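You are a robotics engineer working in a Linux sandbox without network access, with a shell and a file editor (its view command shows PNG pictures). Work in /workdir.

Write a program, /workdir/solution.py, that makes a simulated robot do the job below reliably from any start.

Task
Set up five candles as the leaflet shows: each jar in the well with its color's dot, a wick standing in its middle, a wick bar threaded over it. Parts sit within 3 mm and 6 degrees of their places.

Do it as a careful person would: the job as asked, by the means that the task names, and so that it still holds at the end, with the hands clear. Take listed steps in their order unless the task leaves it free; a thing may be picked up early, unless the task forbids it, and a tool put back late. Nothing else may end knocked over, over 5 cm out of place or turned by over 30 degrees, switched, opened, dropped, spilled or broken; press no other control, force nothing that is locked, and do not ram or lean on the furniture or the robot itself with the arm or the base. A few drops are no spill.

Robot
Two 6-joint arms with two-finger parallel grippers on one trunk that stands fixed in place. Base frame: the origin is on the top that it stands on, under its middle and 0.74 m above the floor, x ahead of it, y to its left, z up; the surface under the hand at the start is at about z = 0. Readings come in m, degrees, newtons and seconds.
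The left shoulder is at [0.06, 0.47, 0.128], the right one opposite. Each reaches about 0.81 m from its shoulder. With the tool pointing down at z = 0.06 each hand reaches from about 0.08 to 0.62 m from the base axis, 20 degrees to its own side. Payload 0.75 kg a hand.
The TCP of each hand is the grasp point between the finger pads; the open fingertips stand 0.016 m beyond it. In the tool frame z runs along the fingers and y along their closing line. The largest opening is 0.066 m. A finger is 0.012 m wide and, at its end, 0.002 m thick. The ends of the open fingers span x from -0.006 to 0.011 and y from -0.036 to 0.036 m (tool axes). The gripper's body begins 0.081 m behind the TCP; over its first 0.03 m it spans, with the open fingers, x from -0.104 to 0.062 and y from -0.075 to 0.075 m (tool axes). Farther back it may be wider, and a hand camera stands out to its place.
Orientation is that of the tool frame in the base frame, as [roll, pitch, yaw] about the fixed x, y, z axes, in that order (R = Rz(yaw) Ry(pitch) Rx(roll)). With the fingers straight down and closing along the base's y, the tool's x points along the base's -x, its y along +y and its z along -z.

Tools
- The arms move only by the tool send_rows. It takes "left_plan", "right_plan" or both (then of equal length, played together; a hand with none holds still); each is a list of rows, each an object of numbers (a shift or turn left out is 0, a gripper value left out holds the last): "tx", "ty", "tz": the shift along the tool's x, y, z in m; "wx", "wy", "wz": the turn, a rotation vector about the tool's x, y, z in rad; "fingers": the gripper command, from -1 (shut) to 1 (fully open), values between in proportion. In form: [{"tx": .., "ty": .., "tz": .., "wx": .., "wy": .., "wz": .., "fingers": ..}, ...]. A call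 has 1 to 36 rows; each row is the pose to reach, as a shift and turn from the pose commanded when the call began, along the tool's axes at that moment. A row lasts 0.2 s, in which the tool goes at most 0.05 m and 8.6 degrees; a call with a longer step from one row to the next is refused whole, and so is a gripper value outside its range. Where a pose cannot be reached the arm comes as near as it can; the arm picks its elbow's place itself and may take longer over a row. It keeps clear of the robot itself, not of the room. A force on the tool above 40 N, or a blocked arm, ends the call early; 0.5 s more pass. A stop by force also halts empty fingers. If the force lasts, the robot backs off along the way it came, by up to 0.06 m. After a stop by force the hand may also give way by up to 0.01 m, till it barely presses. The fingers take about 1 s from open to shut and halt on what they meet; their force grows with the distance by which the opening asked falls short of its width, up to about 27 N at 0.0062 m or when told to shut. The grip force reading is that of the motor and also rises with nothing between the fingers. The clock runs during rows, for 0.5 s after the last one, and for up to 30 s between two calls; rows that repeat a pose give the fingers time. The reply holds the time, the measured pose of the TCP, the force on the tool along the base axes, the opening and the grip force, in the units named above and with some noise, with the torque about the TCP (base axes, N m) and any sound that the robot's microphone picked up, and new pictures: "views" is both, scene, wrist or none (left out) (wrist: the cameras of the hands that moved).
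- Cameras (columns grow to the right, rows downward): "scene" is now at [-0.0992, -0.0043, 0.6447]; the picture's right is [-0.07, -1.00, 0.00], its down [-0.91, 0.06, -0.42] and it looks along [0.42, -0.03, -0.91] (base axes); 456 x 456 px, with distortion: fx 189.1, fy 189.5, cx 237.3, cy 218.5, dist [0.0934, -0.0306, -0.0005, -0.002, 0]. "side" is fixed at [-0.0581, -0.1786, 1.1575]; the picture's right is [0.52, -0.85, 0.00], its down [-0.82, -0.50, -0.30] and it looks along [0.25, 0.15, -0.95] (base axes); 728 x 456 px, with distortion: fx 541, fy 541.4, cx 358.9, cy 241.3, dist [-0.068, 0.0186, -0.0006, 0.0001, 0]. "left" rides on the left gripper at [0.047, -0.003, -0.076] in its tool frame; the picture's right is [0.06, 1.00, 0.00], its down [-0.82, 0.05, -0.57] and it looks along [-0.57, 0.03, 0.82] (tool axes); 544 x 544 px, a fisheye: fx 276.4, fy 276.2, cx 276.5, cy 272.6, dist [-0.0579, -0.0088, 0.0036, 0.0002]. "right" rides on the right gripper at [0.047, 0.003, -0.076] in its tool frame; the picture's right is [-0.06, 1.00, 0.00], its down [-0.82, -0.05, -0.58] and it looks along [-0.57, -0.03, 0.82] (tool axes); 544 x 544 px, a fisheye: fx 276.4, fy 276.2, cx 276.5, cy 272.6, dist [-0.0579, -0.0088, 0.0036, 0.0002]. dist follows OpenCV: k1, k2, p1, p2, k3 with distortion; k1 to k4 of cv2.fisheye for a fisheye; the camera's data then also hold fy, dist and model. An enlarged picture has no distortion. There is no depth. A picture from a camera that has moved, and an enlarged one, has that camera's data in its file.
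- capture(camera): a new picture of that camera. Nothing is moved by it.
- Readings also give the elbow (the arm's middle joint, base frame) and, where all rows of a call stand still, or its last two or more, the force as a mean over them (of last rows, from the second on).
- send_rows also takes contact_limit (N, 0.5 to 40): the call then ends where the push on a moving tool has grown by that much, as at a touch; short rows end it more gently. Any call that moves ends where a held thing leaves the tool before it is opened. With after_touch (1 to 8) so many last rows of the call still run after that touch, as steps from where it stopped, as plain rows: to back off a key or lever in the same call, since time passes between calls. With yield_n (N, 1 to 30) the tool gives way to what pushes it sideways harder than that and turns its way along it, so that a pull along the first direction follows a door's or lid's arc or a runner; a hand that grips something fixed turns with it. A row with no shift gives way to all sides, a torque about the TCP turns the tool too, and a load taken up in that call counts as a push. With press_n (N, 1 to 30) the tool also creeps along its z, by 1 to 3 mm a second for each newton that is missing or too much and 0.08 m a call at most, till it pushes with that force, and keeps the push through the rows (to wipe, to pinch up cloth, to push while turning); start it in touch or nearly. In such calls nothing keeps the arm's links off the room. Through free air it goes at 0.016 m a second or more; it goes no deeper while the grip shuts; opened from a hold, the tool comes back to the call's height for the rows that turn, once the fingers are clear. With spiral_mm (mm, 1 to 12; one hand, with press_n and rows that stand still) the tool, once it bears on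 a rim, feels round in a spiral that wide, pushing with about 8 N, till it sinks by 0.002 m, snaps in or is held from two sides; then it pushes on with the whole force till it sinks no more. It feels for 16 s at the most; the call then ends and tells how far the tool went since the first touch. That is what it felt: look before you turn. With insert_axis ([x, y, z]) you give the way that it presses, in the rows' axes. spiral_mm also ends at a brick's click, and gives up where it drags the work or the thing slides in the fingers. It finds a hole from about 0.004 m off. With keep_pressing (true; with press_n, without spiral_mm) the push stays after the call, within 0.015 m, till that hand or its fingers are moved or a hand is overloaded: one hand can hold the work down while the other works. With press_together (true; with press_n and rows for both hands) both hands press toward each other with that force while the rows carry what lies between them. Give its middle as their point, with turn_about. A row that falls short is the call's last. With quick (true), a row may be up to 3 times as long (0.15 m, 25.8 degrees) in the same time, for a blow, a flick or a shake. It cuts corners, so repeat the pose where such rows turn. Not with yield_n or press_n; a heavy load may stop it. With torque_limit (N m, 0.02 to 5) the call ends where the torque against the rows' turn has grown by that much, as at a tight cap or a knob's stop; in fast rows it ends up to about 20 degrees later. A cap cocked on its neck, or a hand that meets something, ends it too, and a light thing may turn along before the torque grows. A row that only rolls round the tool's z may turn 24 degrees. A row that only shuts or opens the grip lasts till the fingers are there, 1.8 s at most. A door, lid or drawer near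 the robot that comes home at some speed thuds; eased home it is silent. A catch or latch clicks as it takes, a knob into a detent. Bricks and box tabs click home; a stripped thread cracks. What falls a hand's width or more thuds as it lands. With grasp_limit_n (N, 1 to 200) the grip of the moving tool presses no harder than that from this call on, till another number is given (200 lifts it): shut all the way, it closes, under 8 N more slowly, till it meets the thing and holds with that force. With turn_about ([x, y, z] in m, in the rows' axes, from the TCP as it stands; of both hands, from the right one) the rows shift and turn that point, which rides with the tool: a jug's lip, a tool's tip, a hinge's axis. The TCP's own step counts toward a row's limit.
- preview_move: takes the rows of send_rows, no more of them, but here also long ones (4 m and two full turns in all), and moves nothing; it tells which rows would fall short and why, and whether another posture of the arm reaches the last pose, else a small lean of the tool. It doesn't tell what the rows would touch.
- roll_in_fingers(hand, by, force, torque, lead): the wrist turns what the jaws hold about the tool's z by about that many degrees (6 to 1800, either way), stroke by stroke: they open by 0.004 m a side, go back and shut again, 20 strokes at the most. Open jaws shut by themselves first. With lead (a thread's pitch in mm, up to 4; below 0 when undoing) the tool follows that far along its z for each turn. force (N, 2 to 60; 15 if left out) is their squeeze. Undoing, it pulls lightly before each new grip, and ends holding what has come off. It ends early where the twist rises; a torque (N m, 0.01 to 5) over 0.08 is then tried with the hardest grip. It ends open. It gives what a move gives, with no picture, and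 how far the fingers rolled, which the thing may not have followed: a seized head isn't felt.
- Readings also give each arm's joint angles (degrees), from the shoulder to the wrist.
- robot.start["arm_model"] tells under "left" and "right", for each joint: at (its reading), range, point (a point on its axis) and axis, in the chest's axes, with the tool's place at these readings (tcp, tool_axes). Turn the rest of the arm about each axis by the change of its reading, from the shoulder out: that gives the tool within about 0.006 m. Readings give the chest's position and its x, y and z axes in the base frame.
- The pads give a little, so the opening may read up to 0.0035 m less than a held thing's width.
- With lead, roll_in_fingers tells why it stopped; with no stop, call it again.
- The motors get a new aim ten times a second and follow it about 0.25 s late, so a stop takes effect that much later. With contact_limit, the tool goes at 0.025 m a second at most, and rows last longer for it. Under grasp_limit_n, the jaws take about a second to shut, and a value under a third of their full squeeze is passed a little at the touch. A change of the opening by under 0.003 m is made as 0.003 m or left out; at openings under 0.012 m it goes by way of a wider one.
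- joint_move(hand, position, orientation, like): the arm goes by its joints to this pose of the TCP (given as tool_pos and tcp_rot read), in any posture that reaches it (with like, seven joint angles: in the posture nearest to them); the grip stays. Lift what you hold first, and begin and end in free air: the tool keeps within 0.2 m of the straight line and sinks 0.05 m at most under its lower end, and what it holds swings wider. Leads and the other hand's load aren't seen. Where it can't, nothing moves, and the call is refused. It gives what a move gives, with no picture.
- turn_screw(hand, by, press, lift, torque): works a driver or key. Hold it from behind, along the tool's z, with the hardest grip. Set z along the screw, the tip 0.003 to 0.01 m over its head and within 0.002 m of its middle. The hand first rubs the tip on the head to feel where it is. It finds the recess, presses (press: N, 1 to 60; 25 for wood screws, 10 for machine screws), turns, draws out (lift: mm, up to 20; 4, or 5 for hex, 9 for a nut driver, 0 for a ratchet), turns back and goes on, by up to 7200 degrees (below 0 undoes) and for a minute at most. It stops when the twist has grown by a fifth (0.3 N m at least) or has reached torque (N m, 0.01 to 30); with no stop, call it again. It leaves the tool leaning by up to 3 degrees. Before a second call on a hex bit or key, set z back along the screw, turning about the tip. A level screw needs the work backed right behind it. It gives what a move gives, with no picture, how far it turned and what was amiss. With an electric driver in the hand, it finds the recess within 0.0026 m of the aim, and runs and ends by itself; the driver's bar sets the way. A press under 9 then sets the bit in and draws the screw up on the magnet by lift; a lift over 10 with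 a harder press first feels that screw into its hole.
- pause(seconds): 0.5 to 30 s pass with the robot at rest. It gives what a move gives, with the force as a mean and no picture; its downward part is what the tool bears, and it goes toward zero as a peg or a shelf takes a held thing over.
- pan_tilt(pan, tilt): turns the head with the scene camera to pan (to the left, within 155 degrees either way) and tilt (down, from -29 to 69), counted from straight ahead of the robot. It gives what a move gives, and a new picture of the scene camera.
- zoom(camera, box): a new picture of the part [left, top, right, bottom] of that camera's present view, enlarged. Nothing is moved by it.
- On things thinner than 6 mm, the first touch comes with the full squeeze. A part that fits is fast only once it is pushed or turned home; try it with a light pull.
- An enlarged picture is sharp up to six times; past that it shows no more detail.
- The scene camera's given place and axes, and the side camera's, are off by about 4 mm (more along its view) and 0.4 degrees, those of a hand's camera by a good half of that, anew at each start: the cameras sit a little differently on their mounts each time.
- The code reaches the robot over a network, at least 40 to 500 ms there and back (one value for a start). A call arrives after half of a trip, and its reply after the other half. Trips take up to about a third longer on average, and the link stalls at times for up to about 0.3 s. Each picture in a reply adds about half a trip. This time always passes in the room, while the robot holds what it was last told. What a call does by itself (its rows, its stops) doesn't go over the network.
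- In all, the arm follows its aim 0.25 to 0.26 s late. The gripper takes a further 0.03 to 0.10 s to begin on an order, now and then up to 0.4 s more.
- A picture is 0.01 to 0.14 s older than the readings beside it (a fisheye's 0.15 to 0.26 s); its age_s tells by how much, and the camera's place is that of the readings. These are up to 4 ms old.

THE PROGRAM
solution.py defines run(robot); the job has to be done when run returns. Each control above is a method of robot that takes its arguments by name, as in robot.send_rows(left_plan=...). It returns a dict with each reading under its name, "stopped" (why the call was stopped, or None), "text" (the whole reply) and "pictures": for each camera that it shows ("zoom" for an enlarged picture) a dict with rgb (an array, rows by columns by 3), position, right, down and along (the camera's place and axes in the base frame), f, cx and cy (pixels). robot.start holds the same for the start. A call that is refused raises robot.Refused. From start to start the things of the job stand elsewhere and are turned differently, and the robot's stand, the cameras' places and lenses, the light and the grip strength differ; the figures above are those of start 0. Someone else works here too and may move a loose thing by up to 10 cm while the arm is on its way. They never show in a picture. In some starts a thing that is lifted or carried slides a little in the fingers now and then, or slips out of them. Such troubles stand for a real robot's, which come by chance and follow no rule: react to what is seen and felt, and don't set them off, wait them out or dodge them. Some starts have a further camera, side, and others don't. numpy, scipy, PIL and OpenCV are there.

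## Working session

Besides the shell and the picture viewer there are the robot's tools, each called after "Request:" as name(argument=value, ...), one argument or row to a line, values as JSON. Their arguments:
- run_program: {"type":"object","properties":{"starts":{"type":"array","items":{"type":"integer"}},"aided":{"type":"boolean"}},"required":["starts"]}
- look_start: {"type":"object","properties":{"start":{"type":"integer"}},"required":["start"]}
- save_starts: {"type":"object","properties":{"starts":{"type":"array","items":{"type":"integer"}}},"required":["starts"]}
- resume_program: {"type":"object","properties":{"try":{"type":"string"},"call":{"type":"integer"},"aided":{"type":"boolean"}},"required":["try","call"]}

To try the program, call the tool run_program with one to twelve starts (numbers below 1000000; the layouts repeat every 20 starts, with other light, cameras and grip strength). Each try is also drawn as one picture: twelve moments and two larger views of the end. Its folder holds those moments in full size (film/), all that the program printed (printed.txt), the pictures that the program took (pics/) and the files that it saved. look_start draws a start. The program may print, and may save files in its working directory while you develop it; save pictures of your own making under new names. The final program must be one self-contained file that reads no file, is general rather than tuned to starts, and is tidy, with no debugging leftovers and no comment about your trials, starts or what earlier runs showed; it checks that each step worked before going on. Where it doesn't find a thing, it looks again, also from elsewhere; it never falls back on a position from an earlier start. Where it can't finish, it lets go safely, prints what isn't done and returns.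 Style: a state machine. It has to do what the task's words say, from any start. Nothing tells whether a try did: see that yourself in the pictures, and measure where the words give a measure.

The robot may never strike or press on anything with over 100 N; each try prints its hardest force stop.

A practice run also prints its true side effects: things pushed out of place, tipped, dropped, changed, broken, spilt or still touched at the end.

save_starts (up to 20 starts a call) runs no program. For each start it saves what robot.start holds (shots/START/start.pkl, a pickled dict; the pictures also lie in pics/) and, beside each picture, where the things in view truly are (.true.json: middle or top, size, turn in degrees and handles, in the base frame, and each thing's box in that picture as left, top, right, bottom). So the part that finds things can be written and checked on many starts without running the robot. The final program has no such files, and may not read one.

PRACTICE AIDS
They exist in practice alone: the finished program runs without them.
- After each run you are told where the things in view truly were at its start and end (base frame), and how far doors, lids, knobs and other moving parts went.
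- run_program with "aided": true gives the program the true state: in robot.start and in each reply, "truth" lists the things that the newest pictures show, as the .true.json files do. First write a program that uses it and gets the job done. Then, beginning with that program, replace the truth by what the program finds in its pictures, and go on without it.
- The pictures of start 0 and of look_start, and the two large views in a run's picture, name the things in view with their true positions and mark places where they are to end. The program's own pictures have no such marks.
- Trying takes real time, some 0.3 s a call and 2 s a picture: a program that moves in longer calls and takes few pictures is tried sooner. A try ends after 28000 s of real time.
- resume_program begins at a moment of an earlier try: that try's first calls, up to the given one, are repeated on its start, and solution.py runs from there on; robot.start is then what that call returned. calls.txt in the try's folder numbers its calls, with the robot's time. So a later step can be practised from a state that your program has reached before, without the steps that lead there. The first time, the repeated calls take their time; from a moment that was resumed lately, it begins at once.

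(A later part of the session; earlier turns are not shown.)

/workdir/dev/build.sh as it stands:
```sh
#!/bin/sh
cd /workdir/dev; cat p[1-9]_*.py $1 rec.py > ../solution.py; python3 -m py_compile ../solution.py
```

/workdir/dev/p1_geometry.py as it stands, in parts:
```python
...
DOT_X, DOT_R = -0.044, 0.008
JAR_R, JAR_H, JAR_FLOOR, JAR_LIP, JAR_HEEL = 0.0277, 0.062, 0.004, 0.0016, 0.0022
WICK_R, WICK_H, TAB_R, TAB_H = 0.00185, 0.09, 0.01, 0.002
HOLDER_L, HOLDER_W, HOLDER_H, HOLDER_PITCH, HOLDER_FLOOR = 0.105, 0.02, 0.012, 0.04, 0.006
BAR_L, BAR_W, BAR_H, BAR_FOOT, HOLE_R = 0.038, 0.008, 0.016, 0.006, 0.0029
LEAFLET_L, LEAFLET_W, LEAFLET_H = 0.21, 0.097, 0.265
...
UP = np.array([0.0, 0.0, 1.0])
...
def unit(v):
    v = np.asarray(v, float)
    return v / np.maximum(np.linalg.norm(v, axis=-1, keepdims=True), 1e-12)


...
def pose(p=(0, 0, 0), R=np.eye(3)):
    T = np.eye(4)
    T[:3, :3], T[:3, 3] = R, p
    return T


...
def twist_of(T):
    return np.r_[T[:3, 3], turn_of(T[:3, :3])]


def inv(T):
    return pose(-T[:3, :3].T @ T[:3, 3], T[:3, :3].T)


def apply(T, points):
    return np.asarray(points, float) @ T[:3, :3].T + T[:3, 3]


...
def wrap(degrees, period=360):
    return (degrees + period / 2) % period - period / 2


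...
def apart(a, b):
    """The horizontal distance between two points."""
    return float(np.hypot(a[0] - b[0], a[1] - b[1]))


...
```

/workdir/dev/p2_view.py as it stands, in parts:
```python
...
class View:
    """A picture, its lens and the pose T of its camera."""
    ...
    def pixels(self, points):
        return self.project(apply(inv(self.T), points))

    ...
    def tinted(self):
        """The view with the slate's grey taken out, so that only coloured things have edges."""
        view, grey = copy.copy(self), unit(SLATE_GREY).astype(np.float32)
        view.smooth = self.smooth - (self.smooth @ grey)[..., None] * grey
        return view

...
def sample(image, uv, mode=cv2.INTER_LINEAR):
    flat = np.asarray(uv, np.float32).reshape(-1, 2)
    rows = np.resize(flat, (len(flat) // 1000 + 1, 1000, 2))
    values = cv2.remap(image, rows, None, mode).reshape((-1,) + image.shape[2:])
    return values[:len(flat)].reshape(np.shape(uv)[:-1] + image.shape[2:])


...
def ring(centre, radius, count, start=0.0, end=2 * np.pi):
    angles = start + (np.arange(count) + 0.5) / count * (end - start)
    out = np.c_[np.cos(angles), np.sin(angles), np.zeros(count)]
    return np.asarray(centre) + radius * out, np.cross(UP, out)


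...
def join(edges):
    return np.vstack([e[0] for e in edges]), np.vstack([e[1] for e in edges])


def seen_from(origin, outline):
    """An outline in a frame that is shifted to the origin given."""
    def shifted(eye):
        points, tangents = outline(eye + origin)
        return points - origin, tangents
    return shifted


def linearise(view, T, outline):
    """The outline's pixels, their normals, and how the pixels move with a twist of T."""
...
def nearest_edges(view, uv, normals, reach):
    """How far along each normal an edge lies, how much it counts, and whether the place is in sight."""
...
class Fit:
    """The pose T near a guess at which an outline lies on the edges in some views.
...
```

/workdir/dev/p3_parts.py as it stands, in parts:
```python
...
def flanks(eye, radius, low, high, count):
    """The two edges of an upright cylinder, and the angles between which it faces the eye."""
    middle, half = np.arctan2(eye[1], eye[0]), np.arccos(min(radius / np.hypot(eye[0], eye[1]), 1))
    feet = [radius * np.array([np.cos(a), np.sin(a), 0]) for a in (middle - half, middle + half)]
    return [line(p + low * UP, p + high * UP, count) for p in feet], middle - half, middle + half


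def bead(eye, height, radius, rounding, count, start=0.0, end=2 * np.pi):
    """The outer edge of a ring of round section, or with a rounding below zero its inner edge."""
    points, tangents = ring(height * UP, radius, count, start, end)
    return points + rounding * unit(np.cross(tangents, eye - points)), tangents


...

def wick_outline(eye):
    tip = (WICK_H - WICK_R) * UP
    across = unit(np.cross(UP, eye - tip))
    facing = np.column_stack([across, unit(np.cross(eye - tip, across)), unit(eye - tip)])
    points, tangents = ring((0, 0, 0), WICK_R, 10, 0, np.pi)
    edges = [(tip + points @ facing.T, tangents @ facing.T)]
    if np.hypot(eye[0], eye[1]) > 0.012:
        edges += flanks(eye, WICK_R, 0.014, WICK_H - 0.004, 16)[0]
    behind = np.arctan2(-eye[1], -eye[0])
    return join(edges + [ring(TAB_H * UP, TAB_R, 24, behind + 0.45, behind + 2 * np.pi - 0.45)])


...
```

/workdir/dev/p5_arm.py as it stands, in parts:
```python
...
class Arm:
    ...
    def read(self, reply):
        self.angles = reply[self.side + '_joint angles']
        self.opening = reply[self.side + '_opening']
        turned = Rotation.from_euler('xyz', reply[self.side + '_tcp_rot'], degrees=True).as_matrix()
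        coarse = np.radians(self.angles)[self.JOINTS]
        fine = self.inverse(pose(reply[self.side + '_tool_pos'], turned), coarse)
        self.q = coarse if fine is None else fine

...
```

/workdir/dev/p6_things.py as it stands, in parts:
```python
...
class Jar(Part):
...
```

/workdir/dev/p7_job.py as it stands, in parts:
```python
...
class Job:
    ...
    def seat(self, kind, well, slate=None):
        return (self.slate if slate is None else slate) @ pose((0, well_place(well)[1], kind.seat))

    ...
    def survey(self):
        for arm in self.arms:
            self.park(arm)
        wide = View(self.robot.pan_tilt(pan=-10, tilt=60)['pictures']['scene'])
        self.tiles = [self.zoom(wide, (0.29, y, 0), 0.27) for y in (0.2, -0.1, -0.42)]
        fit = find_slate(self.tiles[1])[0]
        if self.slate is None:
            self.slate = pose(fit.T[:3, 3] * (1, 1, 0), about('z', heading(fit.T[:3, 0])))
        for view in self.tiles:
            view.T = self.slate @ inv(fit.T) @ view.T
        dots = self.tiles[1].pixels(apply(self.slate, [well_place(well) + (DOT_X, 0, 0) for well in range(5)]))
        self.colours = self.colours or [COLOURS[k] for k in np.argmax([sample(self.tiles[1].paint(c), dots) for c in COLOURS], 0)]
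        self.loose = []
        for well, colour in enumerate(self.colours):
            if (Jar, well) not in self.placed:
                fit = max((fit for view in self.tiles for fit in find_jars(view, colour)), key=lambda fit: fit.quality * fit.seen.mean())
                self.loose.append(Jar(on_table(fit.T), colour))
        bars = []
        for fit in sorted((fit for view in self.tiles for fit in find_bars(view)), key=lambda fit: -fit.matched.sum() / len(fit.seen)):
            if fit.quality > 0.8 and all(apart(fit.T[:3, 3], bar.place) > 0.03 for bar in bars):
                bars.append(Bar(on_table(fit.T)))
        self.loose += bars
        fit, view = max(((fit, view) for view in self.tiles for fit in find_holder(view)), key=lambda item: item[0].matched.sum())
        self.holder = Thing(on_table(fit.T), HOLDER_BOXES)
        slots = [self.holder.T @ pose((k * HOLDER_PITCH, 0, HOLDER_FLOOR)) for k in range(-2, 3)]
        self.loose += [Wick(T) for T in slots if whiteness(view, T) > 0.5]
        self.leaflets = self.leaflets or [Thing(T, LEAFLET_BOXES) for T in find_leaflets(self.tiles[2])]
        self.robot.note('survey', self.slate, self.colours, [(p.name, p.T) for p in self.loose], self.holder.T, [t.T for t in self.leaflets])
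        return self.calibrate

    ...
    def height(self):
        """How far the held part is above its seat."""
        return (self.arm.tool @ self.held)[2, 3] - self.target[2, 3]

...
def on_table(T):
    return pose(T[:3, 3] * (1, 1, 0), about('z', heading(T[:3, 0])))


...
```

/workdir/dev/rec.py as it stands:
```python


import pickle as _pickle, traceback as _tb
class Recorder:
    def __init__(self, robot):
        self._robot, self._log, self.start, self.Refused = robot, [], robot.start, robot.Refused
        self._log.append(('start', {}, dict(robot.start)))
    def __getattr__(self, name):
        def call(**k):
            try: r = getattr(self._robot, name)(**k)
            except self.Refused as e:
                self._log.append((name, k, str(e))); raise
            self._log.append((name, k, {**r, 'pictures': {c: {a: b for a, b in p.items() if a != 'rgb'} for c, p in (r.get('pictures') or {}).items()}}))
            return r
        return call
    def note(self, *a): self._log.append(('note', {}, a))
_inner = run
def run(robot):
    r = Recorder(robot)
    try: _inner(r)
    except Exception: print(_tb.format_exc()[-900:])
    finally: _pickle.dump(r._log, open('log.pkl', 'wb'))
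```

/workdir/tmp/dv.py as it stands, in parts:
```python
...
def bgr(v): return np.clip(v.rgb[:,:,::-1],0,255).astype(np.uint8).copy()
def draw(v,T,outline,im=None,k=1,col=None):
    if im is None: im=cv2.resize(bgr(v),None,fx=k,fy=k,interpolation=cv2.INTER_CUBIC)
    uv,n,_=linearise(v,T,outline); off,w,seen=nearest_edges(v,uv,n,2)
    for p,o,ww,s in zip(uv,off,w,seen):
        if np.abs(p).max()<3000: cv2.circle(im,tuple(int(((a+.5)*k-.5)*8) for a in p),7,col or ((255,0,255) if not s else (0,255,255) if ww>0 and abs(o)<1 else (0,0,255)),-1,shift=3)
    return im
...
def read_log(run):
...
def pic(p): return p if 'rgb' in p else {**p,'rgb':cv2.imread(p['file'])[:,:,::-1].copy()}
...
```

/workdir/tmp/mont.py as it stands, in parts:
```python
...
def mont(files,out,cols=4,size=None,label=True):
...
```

```bash
cd /workdir/tmp; cat t7.py | head -30; cat > a3.py <<'E'
from show import *
def held_views(run,kinds=('held',)):
    log=read_log(run); c=0; out=[]; tr=None
    for n,k,r in log[1:]:
        if n=='note':
            if r[0]=='state': name=r[2]; side=r[3]; st=r[1]
            if r[0]=='view': VT,mount,op=r[1:4]
            if r[0] in kinds: out.append(dict(call=c,name=name,side=side,state=st,p=p,VT=VT,mount=mount,opening=op,note=r,truth=tr))
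            continue
        c+=1
        if isinstance(r,dict) and r['pictures']: p=list(r['pictures'].values())[0]; tr=r.get('truth')
    return out
def mkview(h):
    v=View(pic(h['p'])); v.T=h['VT']; return v
if __name__=='__main__':
    ims=[]
    for h in held_views(sys.argv[1]):
        if h['call'] in map(int,sys.argv[2:]):
            v=mkview(h); o={'wick':wick_outline,'bar':bar_outline}.get(h['name'],jar_outline)
            im=draw(v.tinted() if o is jar_outline else v,h['note'][2],o,im=cv2.resize(bgr(v),None,fx=2,fy=2,interpolation=cv2.INTER_CUBIC),k=2)
            ims.append(im[150:790,230:870])
    mont(ims,'a.png',2,640)
E
python3 a3.py 020_start0 242 244
```

```text
from show import *
def views(run):
    log=read_log(run); c=0; last=None; out=[]
    for n,k,r in log[1:]:
        if n!='note':
            c+=1
            if isinstance(r,dict):
                if r['pictures']: last=r
                if 't' in r: t=r['t']
        elif r[0]=='view': cur=r
        elif r[0] in ('held','near','check'):
            p=list(last['pictures'].values())[0]
            out.append((c,r,cur,p,last.get('truth'),t))
    return out
def mk(p,cur):
    v=View(pic(p)); v.T=cur[1]
    return v.without([apply(cur[1]@inv(cur[2]),h) for h in hand_hulls(cur[3])])
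if __name__=='__main__':
  ims=[]
  for run,cs,col in(('014_start7',(44,47,49,55,61,66,72),'red'),('014_start4',(143,146,148,154,160),'green')):
    for c,r,cur,p,tr,t in views(run):
        if c in cs and r[0]=='held':
            tool=cur[1]@inv(cur[2]); H=inv(tool)@r[2]
            x=[(a['centre'],a.get('tilt')) for a in tr if col+' candle' in a['name']]
            print(c,t,'tooltilt %.1f'%(180-lean(tool)),'jar lean %.1f'%lean(r[2]),'grip pt in tool',fm(apply(H,(0,0,.044)),1000),'axis',fm(np.degrees(H[:2,2])),'centre',fm(apply(r[2],(0,0,.031)),1000),x)
            if c in(44,49,72,143,148,160):
                v=mk(p,cur); ims.append(draw(v,r[2],jar_outline))
  mont(ims,'a.png',3,544)
```

View /workdir/tmp/a.png

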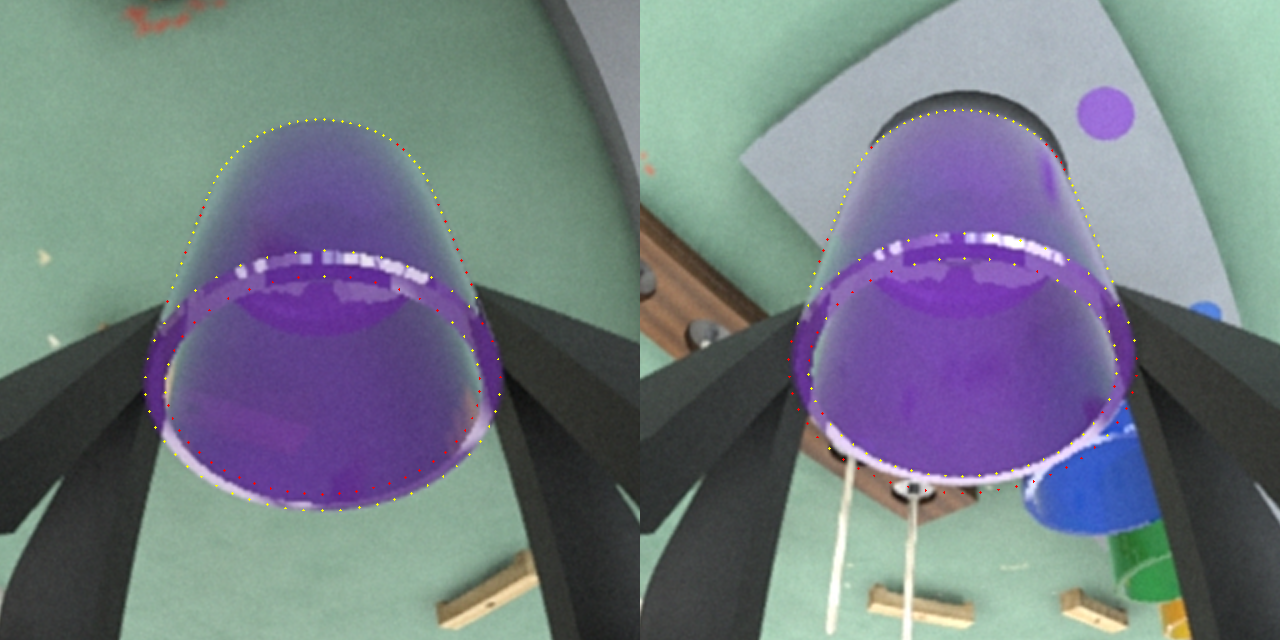

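```bash
cd /workdir; tail -3 runs/014_start0/calls.txt; cat runs/014_start0/printed.txt | tail -5; python3 - <<'E'
import re
s=open('dev/p7_job.py').read()
s=s.replace("""                self.loose.append(Jar(on_table(fit.T), colour))
""","""                if apart(fit.T[:3, 3], self.seat(Jar, well)[:3, 3]) < 0.02:
                    self.placed[Jar, well] = Jar(self.seat(Jar, well), colour)
                else:
                    self.loose.append(Jar(on_table(fit.T), colour))
""")
open('dev/p7_job.py','w').write(s)
E
sh dev/build.sh
```

```text
270 503.0 s capture
271 506.2 s send_rows
272 508.2 s send_rows
```

Request:
resume_program(
  try="014_start0",
  call=272,
  aided=true,
)

```text
start 0: the program ran to its end; ended at 508 s after 0 calls; force stops 0; side effects: none; picture: runs/021_start0/film.png
truly, at the start (base frame, m): red candle jar middle [0.394, -0.389, 0.031], turned 82.0 degrees; waxed wick middle [0.314, -0.097, 0.051], turned -86.0 degrees; wick bar middle [0.412, -0.128, 0.008], turned -133.0 degrees; yellow candle jar middle [0.334, -0.512, 0.031], turned 169.0 degrees; waxed wick middle [0.317, -0.137, 0.051], turned -86.0 degrees; wick bar middle [0.022, 0.228, 0.008], turned 32.0 degrees; green candle jar middle [0.16, 0.364, 0.031], turned -16.0 degrees; waxed wick middle [0.32, -0.177, 0.051], turned -86.0 degrees; wick bar middle [0.304, 0.117, 0.008], turned 100.0 degrees; blue candle jar middle [0.253, 0.213, 0.031], turned -61.0 degrees; waxed wick middle [0.323, -0.216, 0.051], turned -86.0 degrees; wick bar middle [0.379, 0.242, 0.008], turned 27.0 degrees; purple candle jar middle [0.437, 0.342, 0.031], turned 29.0 degrees; waxed wick middle [0.326, -0.256, 0.051], turned -86.0 degrees; wick bar middle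 [0.403, 0.029, 0.008], turned -59.0 degrees; leaflet middle [0.553, -0.418, 0.133], turned -92.0 degrees
truly, at the end (base frame, m): red candle jar middle [0.21, 0.115, 0.04], turned 142.0 degrees; waxed wick middle [0.314, -0.097, 0.051], turned -86.0 degrees; wick bar middle [0.412, -0.128, 0.008], turned -133.0 degrees; yellow candle jar middle [0.21, 0.033, 0.04], turned -98.0 degrees; waxed wick middle [0.317, -0.137, 0.051], turned -86.0 degrees; wick bar middle [0.022, 0.228, 0.008], turned 32.0 degrees; green candle jar middle [0.211, -0.05, 0.04], turned -16.0 degrees; waxed wick middle [0.32, -0.177, 0.051], turned -86.0 degrees; wick bar middle [0.304, 0.117, 0.008], turned 100.0 degrees; blue candle jar middle [0.211, -0.132, 0.04], turned -90.0 degrees; waxed wick middle [0.323, -0.216, 0.051], turned -86.0 degrees; wick bar middle [0.379, 0.242, 0.008], turned 27.0 degrees; purple candle jar middle [0.21, -0.213, 0.04], turned -15.0 degrees; waxed wick middle [0.326, -0.256, 0.051], turned -86.0 degrees; wick bar middle [0.403, 0.029, 0.008], turned -59.0 degrees; red mosaic tile middle [0.207, 0.55, 0.008], turned -65.0 degrees
Traceback (most recent call last):
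  File "solution.py", line 1383, in run
    try: _inner(r)
         ~~~~~~^^^
  File "solution.py", line 1363, in run
    Job(robot).run()
    ~~~^^^^^^^
  File "solution.py", line 987, in __init__
    self.arms = [Arm(robot, side) for side in ('left', 'right')]
                 ~~~^^^^^^^^^^^^^
  File "solution.py", line 550, in __init__
    self.nominal_mount = inv(self.forward(self.q)) @ View(robot.start['pictures'][side]).given
                                                          ~~~~~~~~~~~~~~~~~~~~~~~^^^^^^
KeyError: 'left'
```

```bash
cd /workdir; python3 - <<'E'
s=open('dev/p5_arm.py').read()
s=s.replace("View(robot.start['pictures'][side]).given","View(robot.capture(camera=side)['pictures'][side]).given")
open('dev/p5_arm.py','w').write(s)
E
sh dev/build.sh; grep -n "nominal_mount =" solution.py
```

```text
550:        self.nominal_mount = inv(self.forward(self.q)) @ View(robot.capture(camera=side)['pictures'][side]).given
```

Request:
resume_program(
  try="014_start0",
  call=272,
  aided=true,
)

```text
start 0: the program ran to its end; ended at 1149 s after 384 calls; force stops 0; side effects: none; picture: runs/022_start0/film.png
truly, at the start (base frame, m): red candle jar middle [0.394, -0.389, 0.031], turned 82.0 degrees; waxed wick middle [0.314, -0.097, 0.051], turned -86.0 degrees; wick bar middle [0.412, -0.128, 0.008], turned -133.0 degrees; yellow candle jar middle [0.334, -0.512, 0.031], turned 169.0 degrees; waxed wick middle [0.317, -0.137, 0.051], turned -86.0 degrees; wick bar middle [0.022, 0.228, 0.008], turned 32.0 degrees; green candle jar middle [0.16, 0.364, 0.031], turned -16.0 degrees; waxed wick middle [0.32, -0.177, 0.051], turned -86.0 degrees; wick bar middle [0.304, 0.117, 0.008], turned 100.0 degrees; blue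 candle jar middle [0.253, 0.213, 0.031], turned -61.0 degrees; waxed wick middle [0.323, -0.216, 0.051], turned -86.0 degrees; wick bar middle [0.379, 0.242, 0.008], turned 27.0 degrees; purple candle jar middle [0.437, 0.342, 0.031], turned 29.0 degrees; waxed wick middle [0.326, -0.256, 0.051], turned -86.0 degrees; wick bar middle [0.403, 0.029, 0.008], turned -59.0 degrees; leaflet middle [0.553, -0.418, 0.133], turned -92.0 degrees
truly, at the end (base frame, m): red candle jar middle [0.21, 0.115, 0.04], turned 142.0 degrees; waxed wick middle [0.21, 0.114, 0.061], turned -77.0 degrees; wick bar middle [0.21, -0.05, 0.074], turned -180.0 degrees; yellow candle jar middle [0.21, 0.033, 0.04], turned -98.0 degrees; waxed wick middle [0.21, -0.049, 0.061], turned -91.0 degrees; wick bar middle [0.211, 0.113, 0.074], turned -179.0 degrees; green candle jar middle [0.211, -0.049, 0.04], turned -16.0 degrees; waxed wick middle [0.21, -0.132, 0.061], turned -105.0 degrees; wick bar middle [0.211, -0.214, 0.074], turned 0.0 degrees; blue candle jar middle [0.211, -0.132, 0.04], turned -90.0 degrees; waxed wick middle [0.211, -0.213, 0.061], turned -77.0 degrees; wick bar middle [0.211, 0.031, 0.074], turned 0.0 degrees; purple candle jar middle [0.21, -0.213, 0.04], turned -15.0 degrees; waxed wick middle [0.21, 0.032, 0.061], turned -76.0 degrees; wick bar middle [0.21, -0.131, 0.074], turned -180.0 degrees; red mosaic tile middle [0.207, 0.55, 0.008], turned -65.0 degrees
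```

View /workdir/runs/022_start0/film.png

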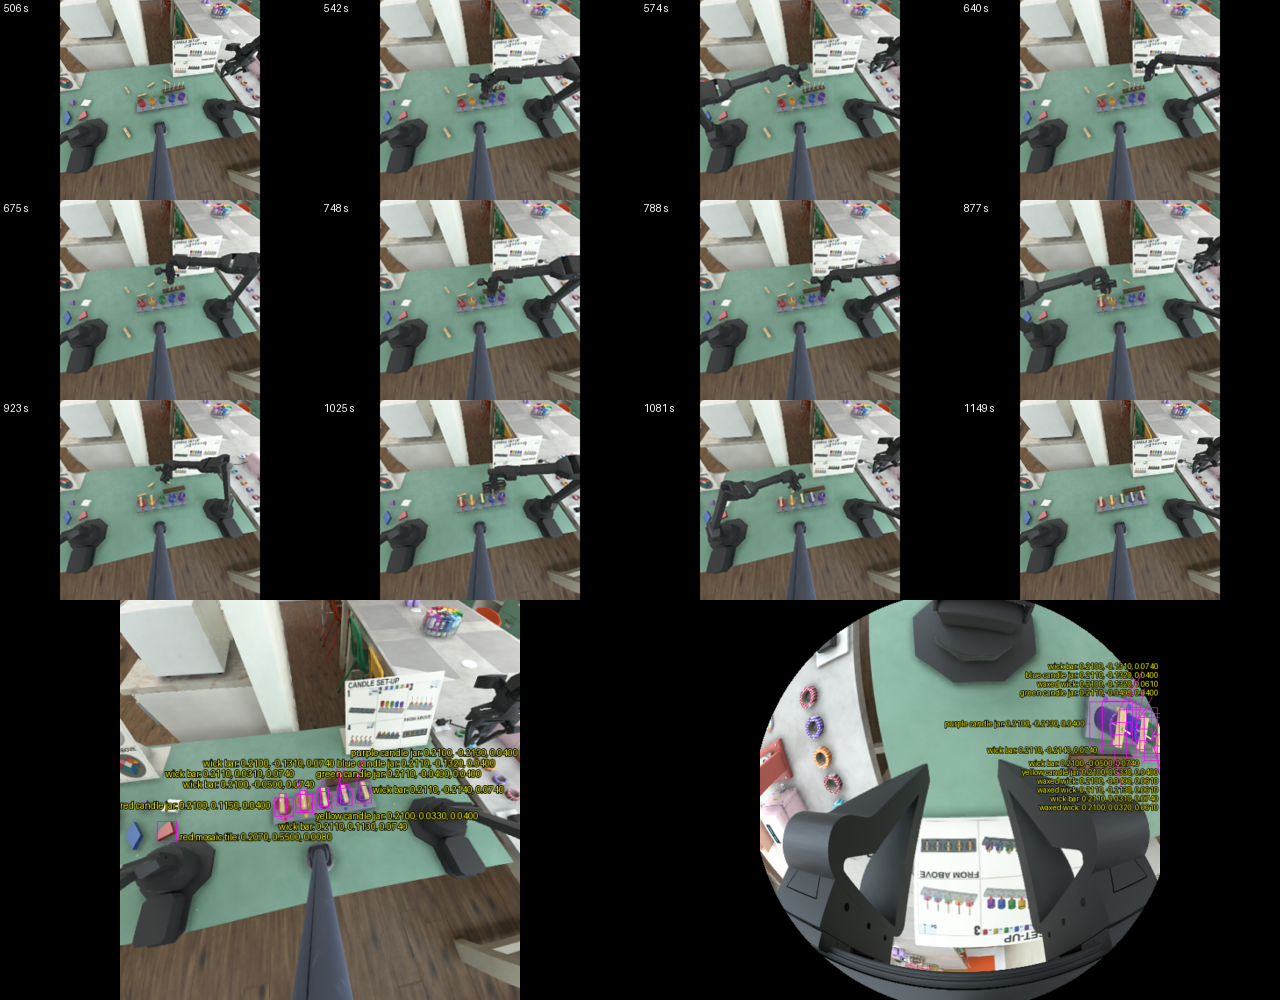

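```bash
cd /workdir/tmp; python3 show.py 022_start0 0 1000 plan,down,check,tip,align,gripped | cut -c1-130 | head -120
```

```text
32 plan wick left cost5.7 tilt30 at[318 -94 90] spotNone
44 gripped 2.4
54 align [-1.1 -0.6 -1.0][0.6 0.2 -0.2]
56 align [-0.9 -0.4 -0.7][0.7 0.3 -0.2]
62 align [0.3 -1.9 -0.4][0.2 0.2 -0.1]
67 align [-0.4 -1.8 -1.0][0.3 0.2 -0.3]
68 down 0.0 [-0.7 -0.7 2.4][0.2 -0.1 -0.2] lag[-0.02 0.14 -0.04 -0.11 0.02 0.23]
72 check p392 q0.82 [0.1 0.0 0.7][0.6 0.6 -0.0]
72 plan wick right cost3.4 tilt10 at[331 -255 90] spotNone
80 gripped 2.4
92 align [0.8 0.4 0.8][0.5 -0.3 0.2]
93 down 0.0 [0.0 -0.5 3.3][-0.8 0.1 -0.3] lag[0.11 0.34 -0.10 0.11 -0.04 -0.05]
97 check p418 q0.91 [-0.9 0.2 0.9][-0.0 0.2 -0.0]
97 plan wick right cost2.6 tilt0 at[322 -134 90] spotNone
104 gripped 2.4
113 align [1.1 -0.1 -1.3][0.2 -0.2 -0.2]
120 align [0.3 0.1 -0.4][0.1 -0.2 0.1]
121 down 0.0 [1.4 1.7 2.0][-0.1 0.0 -0.1] lag[-0.06 0.34 -0.24 0.22 -0.24 -0.21]
125 check p447 q1.00 [0.4 1.4 0.8][-0.1 0.2 0.0]
125 plan wick right cost2.7 tilt0 at[325 -174 90] spotNone
131 gripped 2.4
143 align [1.1 0.0 -1.4][0.4 -0.4 -0.0]
147 align [1.1 0.3 -1.6][0.5 -0.2 0.1]
150 align [1.3 0.3 -1.7][0.5 -0.3 0.1]
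158 align [0.8 -0.2 -0.8][-0.4 -0.3 -0.1]
159 down 0.0 [-0.4 -0.1 4.3][-0.2 0.2 0.1] lag[0.12 0.81 -0.18 0.08 -0.06 -0.08]
163 check p487 q0.56 [-0.6 0.1 0.6][-1.1 2.2 0.0]
163 plan wick right cost2.6 tilt0 at[329 -214 90] spotNone
169 gripped 2.2
180 align [2.4 3.3 -1.6][2.1 -1.4 0.2]
182 align [1.8 0.6 -2.2][1.4 -1.0 -0.6]
184 align [2.0 2.3 0.5][1.1 -0.5 0.3]
186 align [1.9 2.0 0.2][1.6 -1.1 0.3]
187 down 0.0 [1.9 1.5 3.5][-1.3 0.7 -0.1] lag[0.01 1.01 0.01 -0.11 -0.11 0.26]
191 check p516 q0.97 [0.8 1.4 1.1][-0.0 0.2 -0.0]
191 plan bar left cost2.0 tilt0 at[24 225 20] spotNone
201 gripped 15.4
207 tip p533 1 [0.4 -0.1 0.1] [214.2 113.7 13.1] lean0.4 yaw0
211 align [-0.3 -1.0 1.3][0.3 0.2 -0.5]
213 align [-0.2 -0.1 1.1][0.5 0.2 -0.3]
214 down 0.0 [0.1 -0.2 -5.6][0.6 0.2 0.2] lag[0.07 0.05 -0.41 0.04 0.07 -0.02]
217 down 1000.0 [0.5 -1.3 0.3][0.1 0.1 0.3] lag[0.06 -0.17 0.53 0.08 -0.74 -0.25]
221 check p547 q0.92 [1.2 -0.9 2.0][-0.0 -1.3 0.5]
221 plan bar left cost2.2 tilt0 at[385 244 20] spotNone
228 gripped 15.3
233 tip p560 0.9333 [0.6 -0.0 0.2] [213.5 32.0 13.2] lean0.5 yaw0
236 align [-0.8 -0.4 0.0][0.1 0.2 -0.1]
237 down 0.0 [0.6 0.5 -7.8][1.0 0.2 0.1] lag[-0.01 -0.20 -0.65 0.11 0.33 -0.01]
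241 down 1000.0 [0.2 -0.7 0.6][-0.1 -0.0 -0.0] lag[0.02 -0.09 0.32 -0.13 -0.49 0.02]
245 check p572 q0.96 [0.6 -0.5 0.8][0.2 0.3 0.3]
245 plan bar right cost2.1 tilt0 at[419 -126 20] spotNone
260 gripped 15.4
265 tip p593 0.9268 [0.2 -0.1 0.1] [215.1 -48.9 13.1] lean0.2 yaw0
270 align [0.7 0.2 -0.5][0.1 -0.3 0.2]
271 down 0.0 [0.2 0.8 -5.3][-1.0 0.5 -0.2] lag[-0.05 -0.26 -0.12 0.01 -0.09 0.15]
274 down 1000.0 [-1.1 0.2 0.9][0.1 -0.3 0.3] lag[0.01 0.06 0.32 0.15 -0.57 0.10]
278 check p606 q0.97 [-1.2 -0.2 1.5][-0.0 0.1 0.0]
278 plan bar left cost5.8 tilt10 at[408 30 21] spot[340 -0]
289 gripped 15.4
297 plan bar right cost2.6 tilt0 at[338 1 18] spotNone
308 gripped 15.4
314 tip p644 0.7 [0.5 0.5 0.0] [214.4 -132.9 13.1] lean1.0 yaw0
320 align [0.5 -0.4 -0.4][0.1 0.0 0.1]
321 down 0.0 [1.1 0.1 1.0][-0.8 0.1 -0.0] lag[-0.02 0.72 -0.09 0.12 0.03 0.09]
324 align [0.3 -0.5 -0.9][0.1 0.8 -0.3]
325 down 0.0 [-0.0 0.4 -5.5][-1.4 0.0 0.2] lag[-0.05 -0.12 -0.26 0.02 -0.11 0.12]
328 down 1000.0 [-0.1 0.5 0.3][-0.1 -0.1 0.1] lag[-0.21 -0.10 0.55 0.33 -0.78 -0.18]
332 check p662 q0.96 [-0.4 0.5 0.7][-0.2 0.3 -0.0]
332 plan bar left cost8.6 tilt0 at[308 116 20] spot[340 -0]
342 gripped 15.4
350 plan bar right cost2.9 tilt0 at[338 1 18] spotNone
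362 gripped 15.4
368 tip p699 0.875 [0.1 -0.2 0.1] [215.9 -212.8 13.1] lean0.1 yaw0
373 align [0.5 -0.2 -0.6][-0.1 -0.1 0.3]
374 down 0.0 [0.5 -0.1 -4.5][-1.4 1.0 -0.2] lag[0.00 0.06 -0.26 -0.10 -0.02 0.26]
378 down 1000.0 [0.6 0.8 0.5][0.2 -0.1 -0.2] lag[-0.16 0.16 0.32 0.04 -0.38 0.07]
382 check p714 q0.93 [-0.8 0.4 1.6][0.2 -0.1 -0.4]
```

```bash
cd /workdir; sed -i 's/JAR_R, JAR_H, JAR_FLOOR, JAR_LIP, JAR_HEEL = 0.0277, 0.062, 0.004/JAR_R, JAR_H, JAR_FLOOR, JAR_LIP, JAR_HEEL = 0.0277, 0.062, 0.007/; s/= 0.038, 0.008, 0.016, 0.006, 0.0029/= 0.038, 0.008, 0.016, 0.005, 0.0029/' dev/p1_geometry.py; cd tmp; cat > a4.py <<'E'
from a3 import *
part=Jar(np.eye(4),'red')
for run,calls in (('020_start0',(242,244,208,174)),('020_start4',(92,99,122,125))):
  for h in held_views(run):
    if h['call'] in calls:
        v=mkview(h).tinted(); guess=h['note'][3]; o=part.grip_height*UP
        outline=seen_from(o,jar_outline); g=guess@pose(o)
        t=[t for t in h['truth'] if h['name'].split()[0] in t['name'] and 'jar' in t['name']][0]['centre']
        res=[]
        for dz in np.arange(-0.009,0.0046,0.0015):
            f=Fit([v],g,outline,[0.003,0.001,0.005,0.01,0.04,1e-4],(4,3,2,2),g@pose((0,0,dz)))
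            d=twist_of(inv(g)@f.T); r=(round(float(f.quality),2),fm(d[[0,2]],1000),round(float(np.degrees(d[4])),1),round(1000*(apply(f.T,(0,0,-.013))[2]-t[2]),1))
            if not res or r[1]!=res[-1][1]: res.append(r)
        print(run,h['call'],*[f'\n    q{r[0]} {r[1]} {r[2]} zerr{r[3]}' for r in sorted(res,reverse=True)[:4]])
E
python3 a4.py
```

```text
020_start0 174 
    q0.57 [0.6 -0.4] -0.4 zerr-0.4 
    q0.53 [-0.6 -0.4] -2.5 zerr-0.4 
    q0.46 [-0.6 4.1] 1.0 zerr4.1 
    q0.44 [-1.5 4.0] -0.7 zerr4.0
020_start0 208 
    q0.56 [-0.1 1.8] -2.1 zerr1.5 
    q0.5 [1.5 -0.9] -1.1 zerr-1.2 
    q0.45 [0.8 3.6] 0.8 zerr3.2 
    q0.44 [-0.2 3.4] -1.2 zerr3.0
020_start0 242 
    q0.64 [0.4 0.0] 0.2 zerr-0.7 
    q0.62 [0.4 -0.0] 0.2 zerr-0.7 
    q0.59 [-0.3 2.1] -0.0 zerr1.4 
    q0.56 [-0.6 4.5] 0.5 zerr3.8
020_start0 244 
    q0.69 [-1.0 -3.3] 0.7 zerr2.8 
    q0.6 [-0.4 -5.4] 1.1 zerr0.7 
    q0.48 [-1.3 -0.8] 1.3 zerr5.3 
    q0.45 [-0.6 -7.6] -0.1 zerr-1.5
020_start4 92 
    q0.51 [-0.3 0.6] 0.0 zerr-1.4 
    q0.51 [-0.3 0.5] 0.0 zerr-1.5 
    q0.48 [-2.1 4.2] -0.3 zerr2.2 
    q0.47 [-1.3 0.1] -1.9 zerr-1.9
020_start4 99 
    q0.45 [-0.3 3.3] -0.8 zerr1.7 
    q0.42 [-0.2 4.8] 0.7 zerr3.1 
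    q0.4 [0.5 0.6] -0.4 zerr-1.1 
    q0.38 [0.6 0.6] -0.4 zerr-1.1
020_start4 122 
    q0.51 [0.6 0.6] 2.2 zerr0.2 
    q0.49 [-0.7 -0.4] -1.5 zerr-0.8 
    q0.49 [-0.1 -0.0] -0.0 zerr-0.5 
    q0.41 [0.3 -2.1] -1.9 zerr-2.5
020_start4 125 
    q0.49 [1.7 2.5] -0.4 zerr1.1 
    q0.48 [0.2 2.4] -2.6 zerr1.0 
    q0.47 [2.6 2.8] 0.9 zerr1.4 
    q0.38 [0.1 -1.0] -1.7 zerr-2.4
```

```bash
cd /workdir/tmp; cat > a5.py <<'E'
from a3 import *
rows=[]
for run,calls in (('020_start0',(41,53,82,92,121,129,156,179,242,244)),('020_start4',(50,72,96,118))):
  for h in held_views(run):
    if h['call'] in calls:
        v=mkview(h); T=h['note'][2]
        eye=apply(inv(T),v.T[:3,3]); a0=np.arctan2(eye[1],eye[0])
        ang=a0+np.linspace(-np.pi,np.pi,300); rad=np.linspace(JAR_R+0.003,JAR_R-0.008,56)
        P=np.stack([rad[:,None]*np.cos(ang),rad[:,None]*np.sin(ang),np.full((56,300),JAR_H-JAR_LIP)],-1)
        im=sample(v.rgb,v.pixels(apply(T,P)),cv2.INTER_CUBIC)[:,:,::-1].clip(0,255).astype(np.uint8)
        im=cv2.resize(im,None,fx=2,fy=2)
        for rounding in (JAR_LIP,-JAR_LIP):
            pts,_=bead(eye,JAR_H-JAR_LIP,JAR_R-JAR_LIP,rounding,40)
            q=eye+(pts-eye)*((JAR_H-JAR_LIP-eye[2])/(pts[:,2]-eye[2]))[:,None]
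            for p in q:
                x=(wrap(np.degrees(np.arctan2(p[1],p[0])-a0))+180)/360*600; y=(JAR_R+0.003-np.hypot(p[0],p[1]))/0.011*112
                cv2.circle(im,(int(x),int(y)),1,(255,255,0),-1)
        cv2.putText(im,str(h['call']),(2,12),0,.4,(255,255,255)); rows.append(im)
cv2.imwrite('a.png',np.hstack([np.vstack(rows[0::2]),np.vstack(rows[1::2])]))
E
python3 a5.py
```

```text
(no output)
```

View /workdir/tmp/a.png

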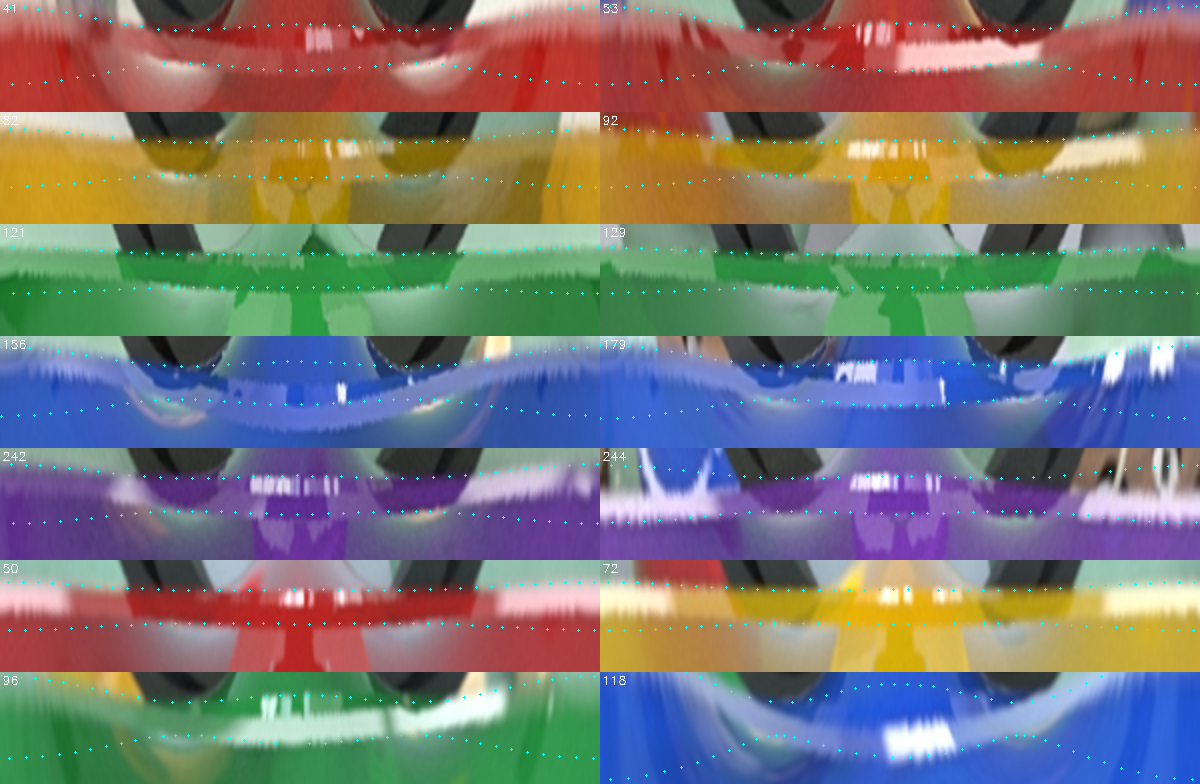

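```bash
cd /workdir/tmp; cat > a6.py <<'E'
from a3 import *
data=[]
for run in ('020_start0','020_start4','014_start7','014_start4'):
  for h in held_views(run,('held','near')):
    if 'jar' in h['name'] and h['note'][1]>0.45 and h['truth']:
        t=[t for t in h['truth'] if h['name'].split()[0] in t['name'] and 'jar' in t['name']]
        if t: data.append((mkview(h).tinted(),h['note'][2],t[0]['centre'],h['note'][0],run,h['call']))
data=data[::2]
print(len(data))
def mkout(p):
    ro,r1,ri,r2,rf,heel,H=p
    def outline(eye):
        edges=[bead(eye,H-r1,ro-r1,r1,48),bead(eye,H-r2,ri+r2,-r2,48)]
        sides,start,end=flanks(eye,rf,0.004,JAR_H-0.012,12)
        return join(edges+sides+[bead(eye,heel,rf-heel,heel,32,start,end)])
    return outline
def score(p,poses,verbose=False):
    o=mkout(p); tot=[]; out=[]; parts=[]
    for (v,T,c,kind,run,call),T0 in zip(data,poses):
        f=Fit([v],T,o,[0.01,0.003,0.01,0.02,0.06,1e-4],(3,2),T0)
        uv,n,_=linearise(v,f.T,o); off,w,seen=nearest_edges(v,uv,n,2)
        s=(w>0)*np.exp(-(off/0.8)**2); tot.append(s.mean()); out.append(f.T); parts.append([s[:48].mean(),s[48:96].mean(),s[96:120].mean(),s[120:].mean(),1000*(apply(f.T,(0,0,.031))[2]-c[2])])
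    if verbose: print(np.mean(parts,0),np.std(parts,0)[-1])
    return np.mean(tot),out
p=np.array([.0277,.0016,.0245,.0016,.0277,.0022,.062]); poses=[d[1] for d in data]
best,poses=score(p,poses,True); print(best)
for step in (0.0004,0.0002):
  for it in range(3):
    imp=False
    for k in (1,3,2,0,4,5):
        for s in (-1,1):
            while True:
                q=p.copy(); q[k]+=s*step
                if q[k]<0: break
                sc,ps_=score(q,poses)
                if sc>best+0.0005: best,p,poses,imp=sc,q,ps_,True
                else: break
    print(round(best,4),p*1000)
    if not imp: break
score(p,poses,True)
E
time python3 a6.py
```

```text
67
[0.7  0.25 0.51 0.81 0.2 ] 1.016241971625623
0.5499400035532565
0.6292 [27.7  3.6 24.5  1.2 27.7  2.2 62. ]
0.6403 [27.7  3.2 24.5  1.2 27.7  2.6 62. ]
0.6403 [27.7  3.2 24.5  1.2 27.7  2.6 62. ]
0.6403 [27.7  3.2 24.5  1.2 27.7  2.6 62. ]
[0.62 0.6  0.52 0.82 1.06] 0.9405680882392303
real	0m25.919s
user	0m24.063s
sys	0m1.506s
```

```bash
cd /workdir/tmp; cat > a7.py <<'E'
exec(open('a6.py').read().split("def mkout")[0])
def rings(eye,profile,sign,count,start=0,end=2*np.pi):
    base,tang=ring((0,0,0),1,count,start,end)
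    P=np.stack([base*r+z*UP for r,z in profile])
    n=unit(np.cross(tang,eye-P[0]))*sign
    k=np.argmax((P*n).sum(-1),0)
    return P[k,np.arange(count)],tang
def mkout(p):
    ro,c,d,ri,e,f,rf,hc,hd=p; H=JAR_H
    def outline(eye):
        edges=[rings(eye,[(ro-c,H),(ro,H-d)],1,48),rings(eye,[(ri+e,H),(ri,H-f)],-1,48)]
        sides,start,end=flanks(eye,rf,0.004,JAR_H-0.012,12)
        return join(edges+sides+[rings(eye,[(rf-hc,0),(rf,hd)],1,32,start,end)])
    return outline
exec("def score"+open('a6.py').read().split("def score")[1].split("p=np.array")[0])
for p0 in ([27.7,1,1,24.5,0,0,27.7,1.5,1.5],[27.7,0,0,24.5,0,0,27.7,1.5,1.5],[27.5,1,2,25,.5,.5,27.5,1.5,1.5]):
  p=np.array(p0)/1000; poses=[d[1] for d in data]
  best,poses=score(p,poses); best,poses=score(p,poses,True); print(best)
  for step in (0.0004,0.0002):
    for it in range(3):
      imp=False
      for k in range(9):
        for s in (-1,1):
            while True:
                q=p.copy(); q[k]+=s*step
                if q[k]<-1e-9: break
                sc,ps_=score(q,poses)
                if sc>best+0.001: best,p,poses,imp=sc,q,ps_,True
                else: break
      if not imp: break
  print(round(best,4),p*1000)
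  score(p,poses,True)
E
time python3 a7.py
```

```text
67
[ 0.7   0.52  0.5   0.82 -0.04] 0.9124437505212012
0.6383596617221232
0.6963 [27.9  0.8  1.  24.5  0.   0.  27.9  1.3  1.9]
[ 0.76  0.63  0.53  0.82 -0.45] 0.8980043399483478
[ 0.63  0.44  0.48  0.81 -0.62] 1.1292453393057407
0.5847260334352911
0.6305 [27.3  0.   0.  24.5  0.   0.  27.7  1.5  2.3]
[ 0.63  0.54  0.55  0.82 -0.18] 1.045931034328874
[0.57 0.24 0.44 0.81 0.4 ] 0.9738611387895432
0.49488636679339343
0.7112 [28.5  1.2  1.6 25.   0.9  0.3 28.3  1.5  1.5]
[ 0.79  0.67  0.52  0.81 -1.24] 1.005080056200504
real	1m21.724s
user	1m19.328s
sys	0m1.352s
```

```bash
cd /workdir; python3 - <<'E'
s=open('dev/p3_parts.py').read()
a=s.index('def bead('); b=s.index('def wick_outline')
s=s[:a]+'''def bevel(eye, one, other, count, start=0.0, end=2 * np.pi):
    """The outer edge of a band between two rings, each given by its radius and height."""
    (a, tangents), (b, _) = (ring(z * UP, radius, count, start, end) for radius, z in (one, other))
    return np.where((np.cross(tangents, eye - a) * (a - b)).sum(1, keepdims=True) > 0, a, b), tangents


def jar_outline(eye):
    edges = [bevel(eye, (JAR_R - 0.0008, JAR_H), (JAR_R, JAR_H - 0.001), 48), ring(JAR_H * UP, JAR_INNER, 48)]
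    if np.hypot(eye[0], eye[1]) > 1.15 * JAR_R:
        sides, start, end = flanks(eye, JAR_R, 0.004, JAR_H - 0.012, 12)
        edges += sides + [bevel(eye, (JAR_R - 0.0013, 0), (JAR_R, 0.0019), 32, start, end)]
    return join(edges)


'''+s[b:]
open('dev/p3_parts.py','w').write(s)
s=open('dev/p1_geometry.py').read()
s=s.replace("JAR_R, JAR_H, JAR_FLOOR, JAR_LIP, JAR_HEEL = 0.0277, 0.062, 0.007, 0.0016, 0.0022","JAR_R, JAR_INNER, JAR_H, JAR_FLOOR = 0.0277, 0.02435, 0.062, 0.007")
open('dev/p1_geometry.py','w').write(s)
E
cd tmp; python3 a4.py
```

```text
020_start0 174 
    q0.72 [0.1 -0.5] -1.1 zerr-0.5 
    q0.71 [0.2 -0.5] -1.1 zerr-0.5 
    q0.56 [1.1 -0.6] 0.5 zerr-0.6 
    q0.45 [1.0 1.1] 1.7 zerr1.1
020_start0 208 
    q0.58 [0.4 0.2] -2.4 zerr-0.1 
    q0.55 [2.2 -1.1] -0.3 zerr-1.4 
    q0.55 [-0.9 0.2] -0.2 zerr-0.2 
    q0.45 [1.6 -3.1] -3.0 zerr-3.4
020_start0 242 
    q0.87 [0.1 -0.1] -0.2 zerr-0.8 
    q0.54 [0.2 1.7] 0.7 zerr1.0 
    q0.47 [-0.3 -1.8] -1.7 zerr-2.5 
    q0.45 [-0.2 -2.1] -1.6 zerr-2.8
020_start0 244 
    q0.86 [-0.5 -5.7] 0.8 zerr0.4 
    q0.5 [-0.9 -2.6] 1.3 zerr3.5 
    q0.49 [-1.0 -7.7] -0.9 zerr-1.6 
    q0.43 [-1.0 -0.3] 2.0 zerr5.8
020_start4 92 
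    q0.72 [-1.4 1.3] -1.2 zerr-0.7 
    q0.59 [-0.6 1.3] 0.2 zerr-0.7 
    q0.53 [0.5 1.3] 2.3 zerr-0.6 
    q0.49 [-1.5 -0.2] -2.6 zerr-2.2
020_start4 99 
    q0.56 [-1.4 1.3] -0.5 zerr-0.4 
    q0.51 [-0.1 0.6] -1.4 zerr-1.1 
    q0.47 [1.1 0.4] -0.4 zerr-1.2 
    q0.41 [1.5 1.5] 1.2 zerr-0.1
020_start4 122 
    q0.55 [0.2 0.6] 1.8 zerr0.1 
    q0.55 [-0.4 0.5] 0.2 zerr0.1 
    q0.47 [-0.8 -0.7] -2.0 zerr-1.1 
    q0.45 [-0.7 -0.6] -1.7 zerr-1.0
020_start4 125 
    q0.52 [1.8 0.0] 1.2 zerr-1.4 
    q0.47 [-0.3 0.3] 0.3 zerr-1.1 
    q0.41 [-0.4 -0.1] -1.4 zerr-1.5 
    q0.38 [0.4 3.5] -1.3 zerr2.1
```

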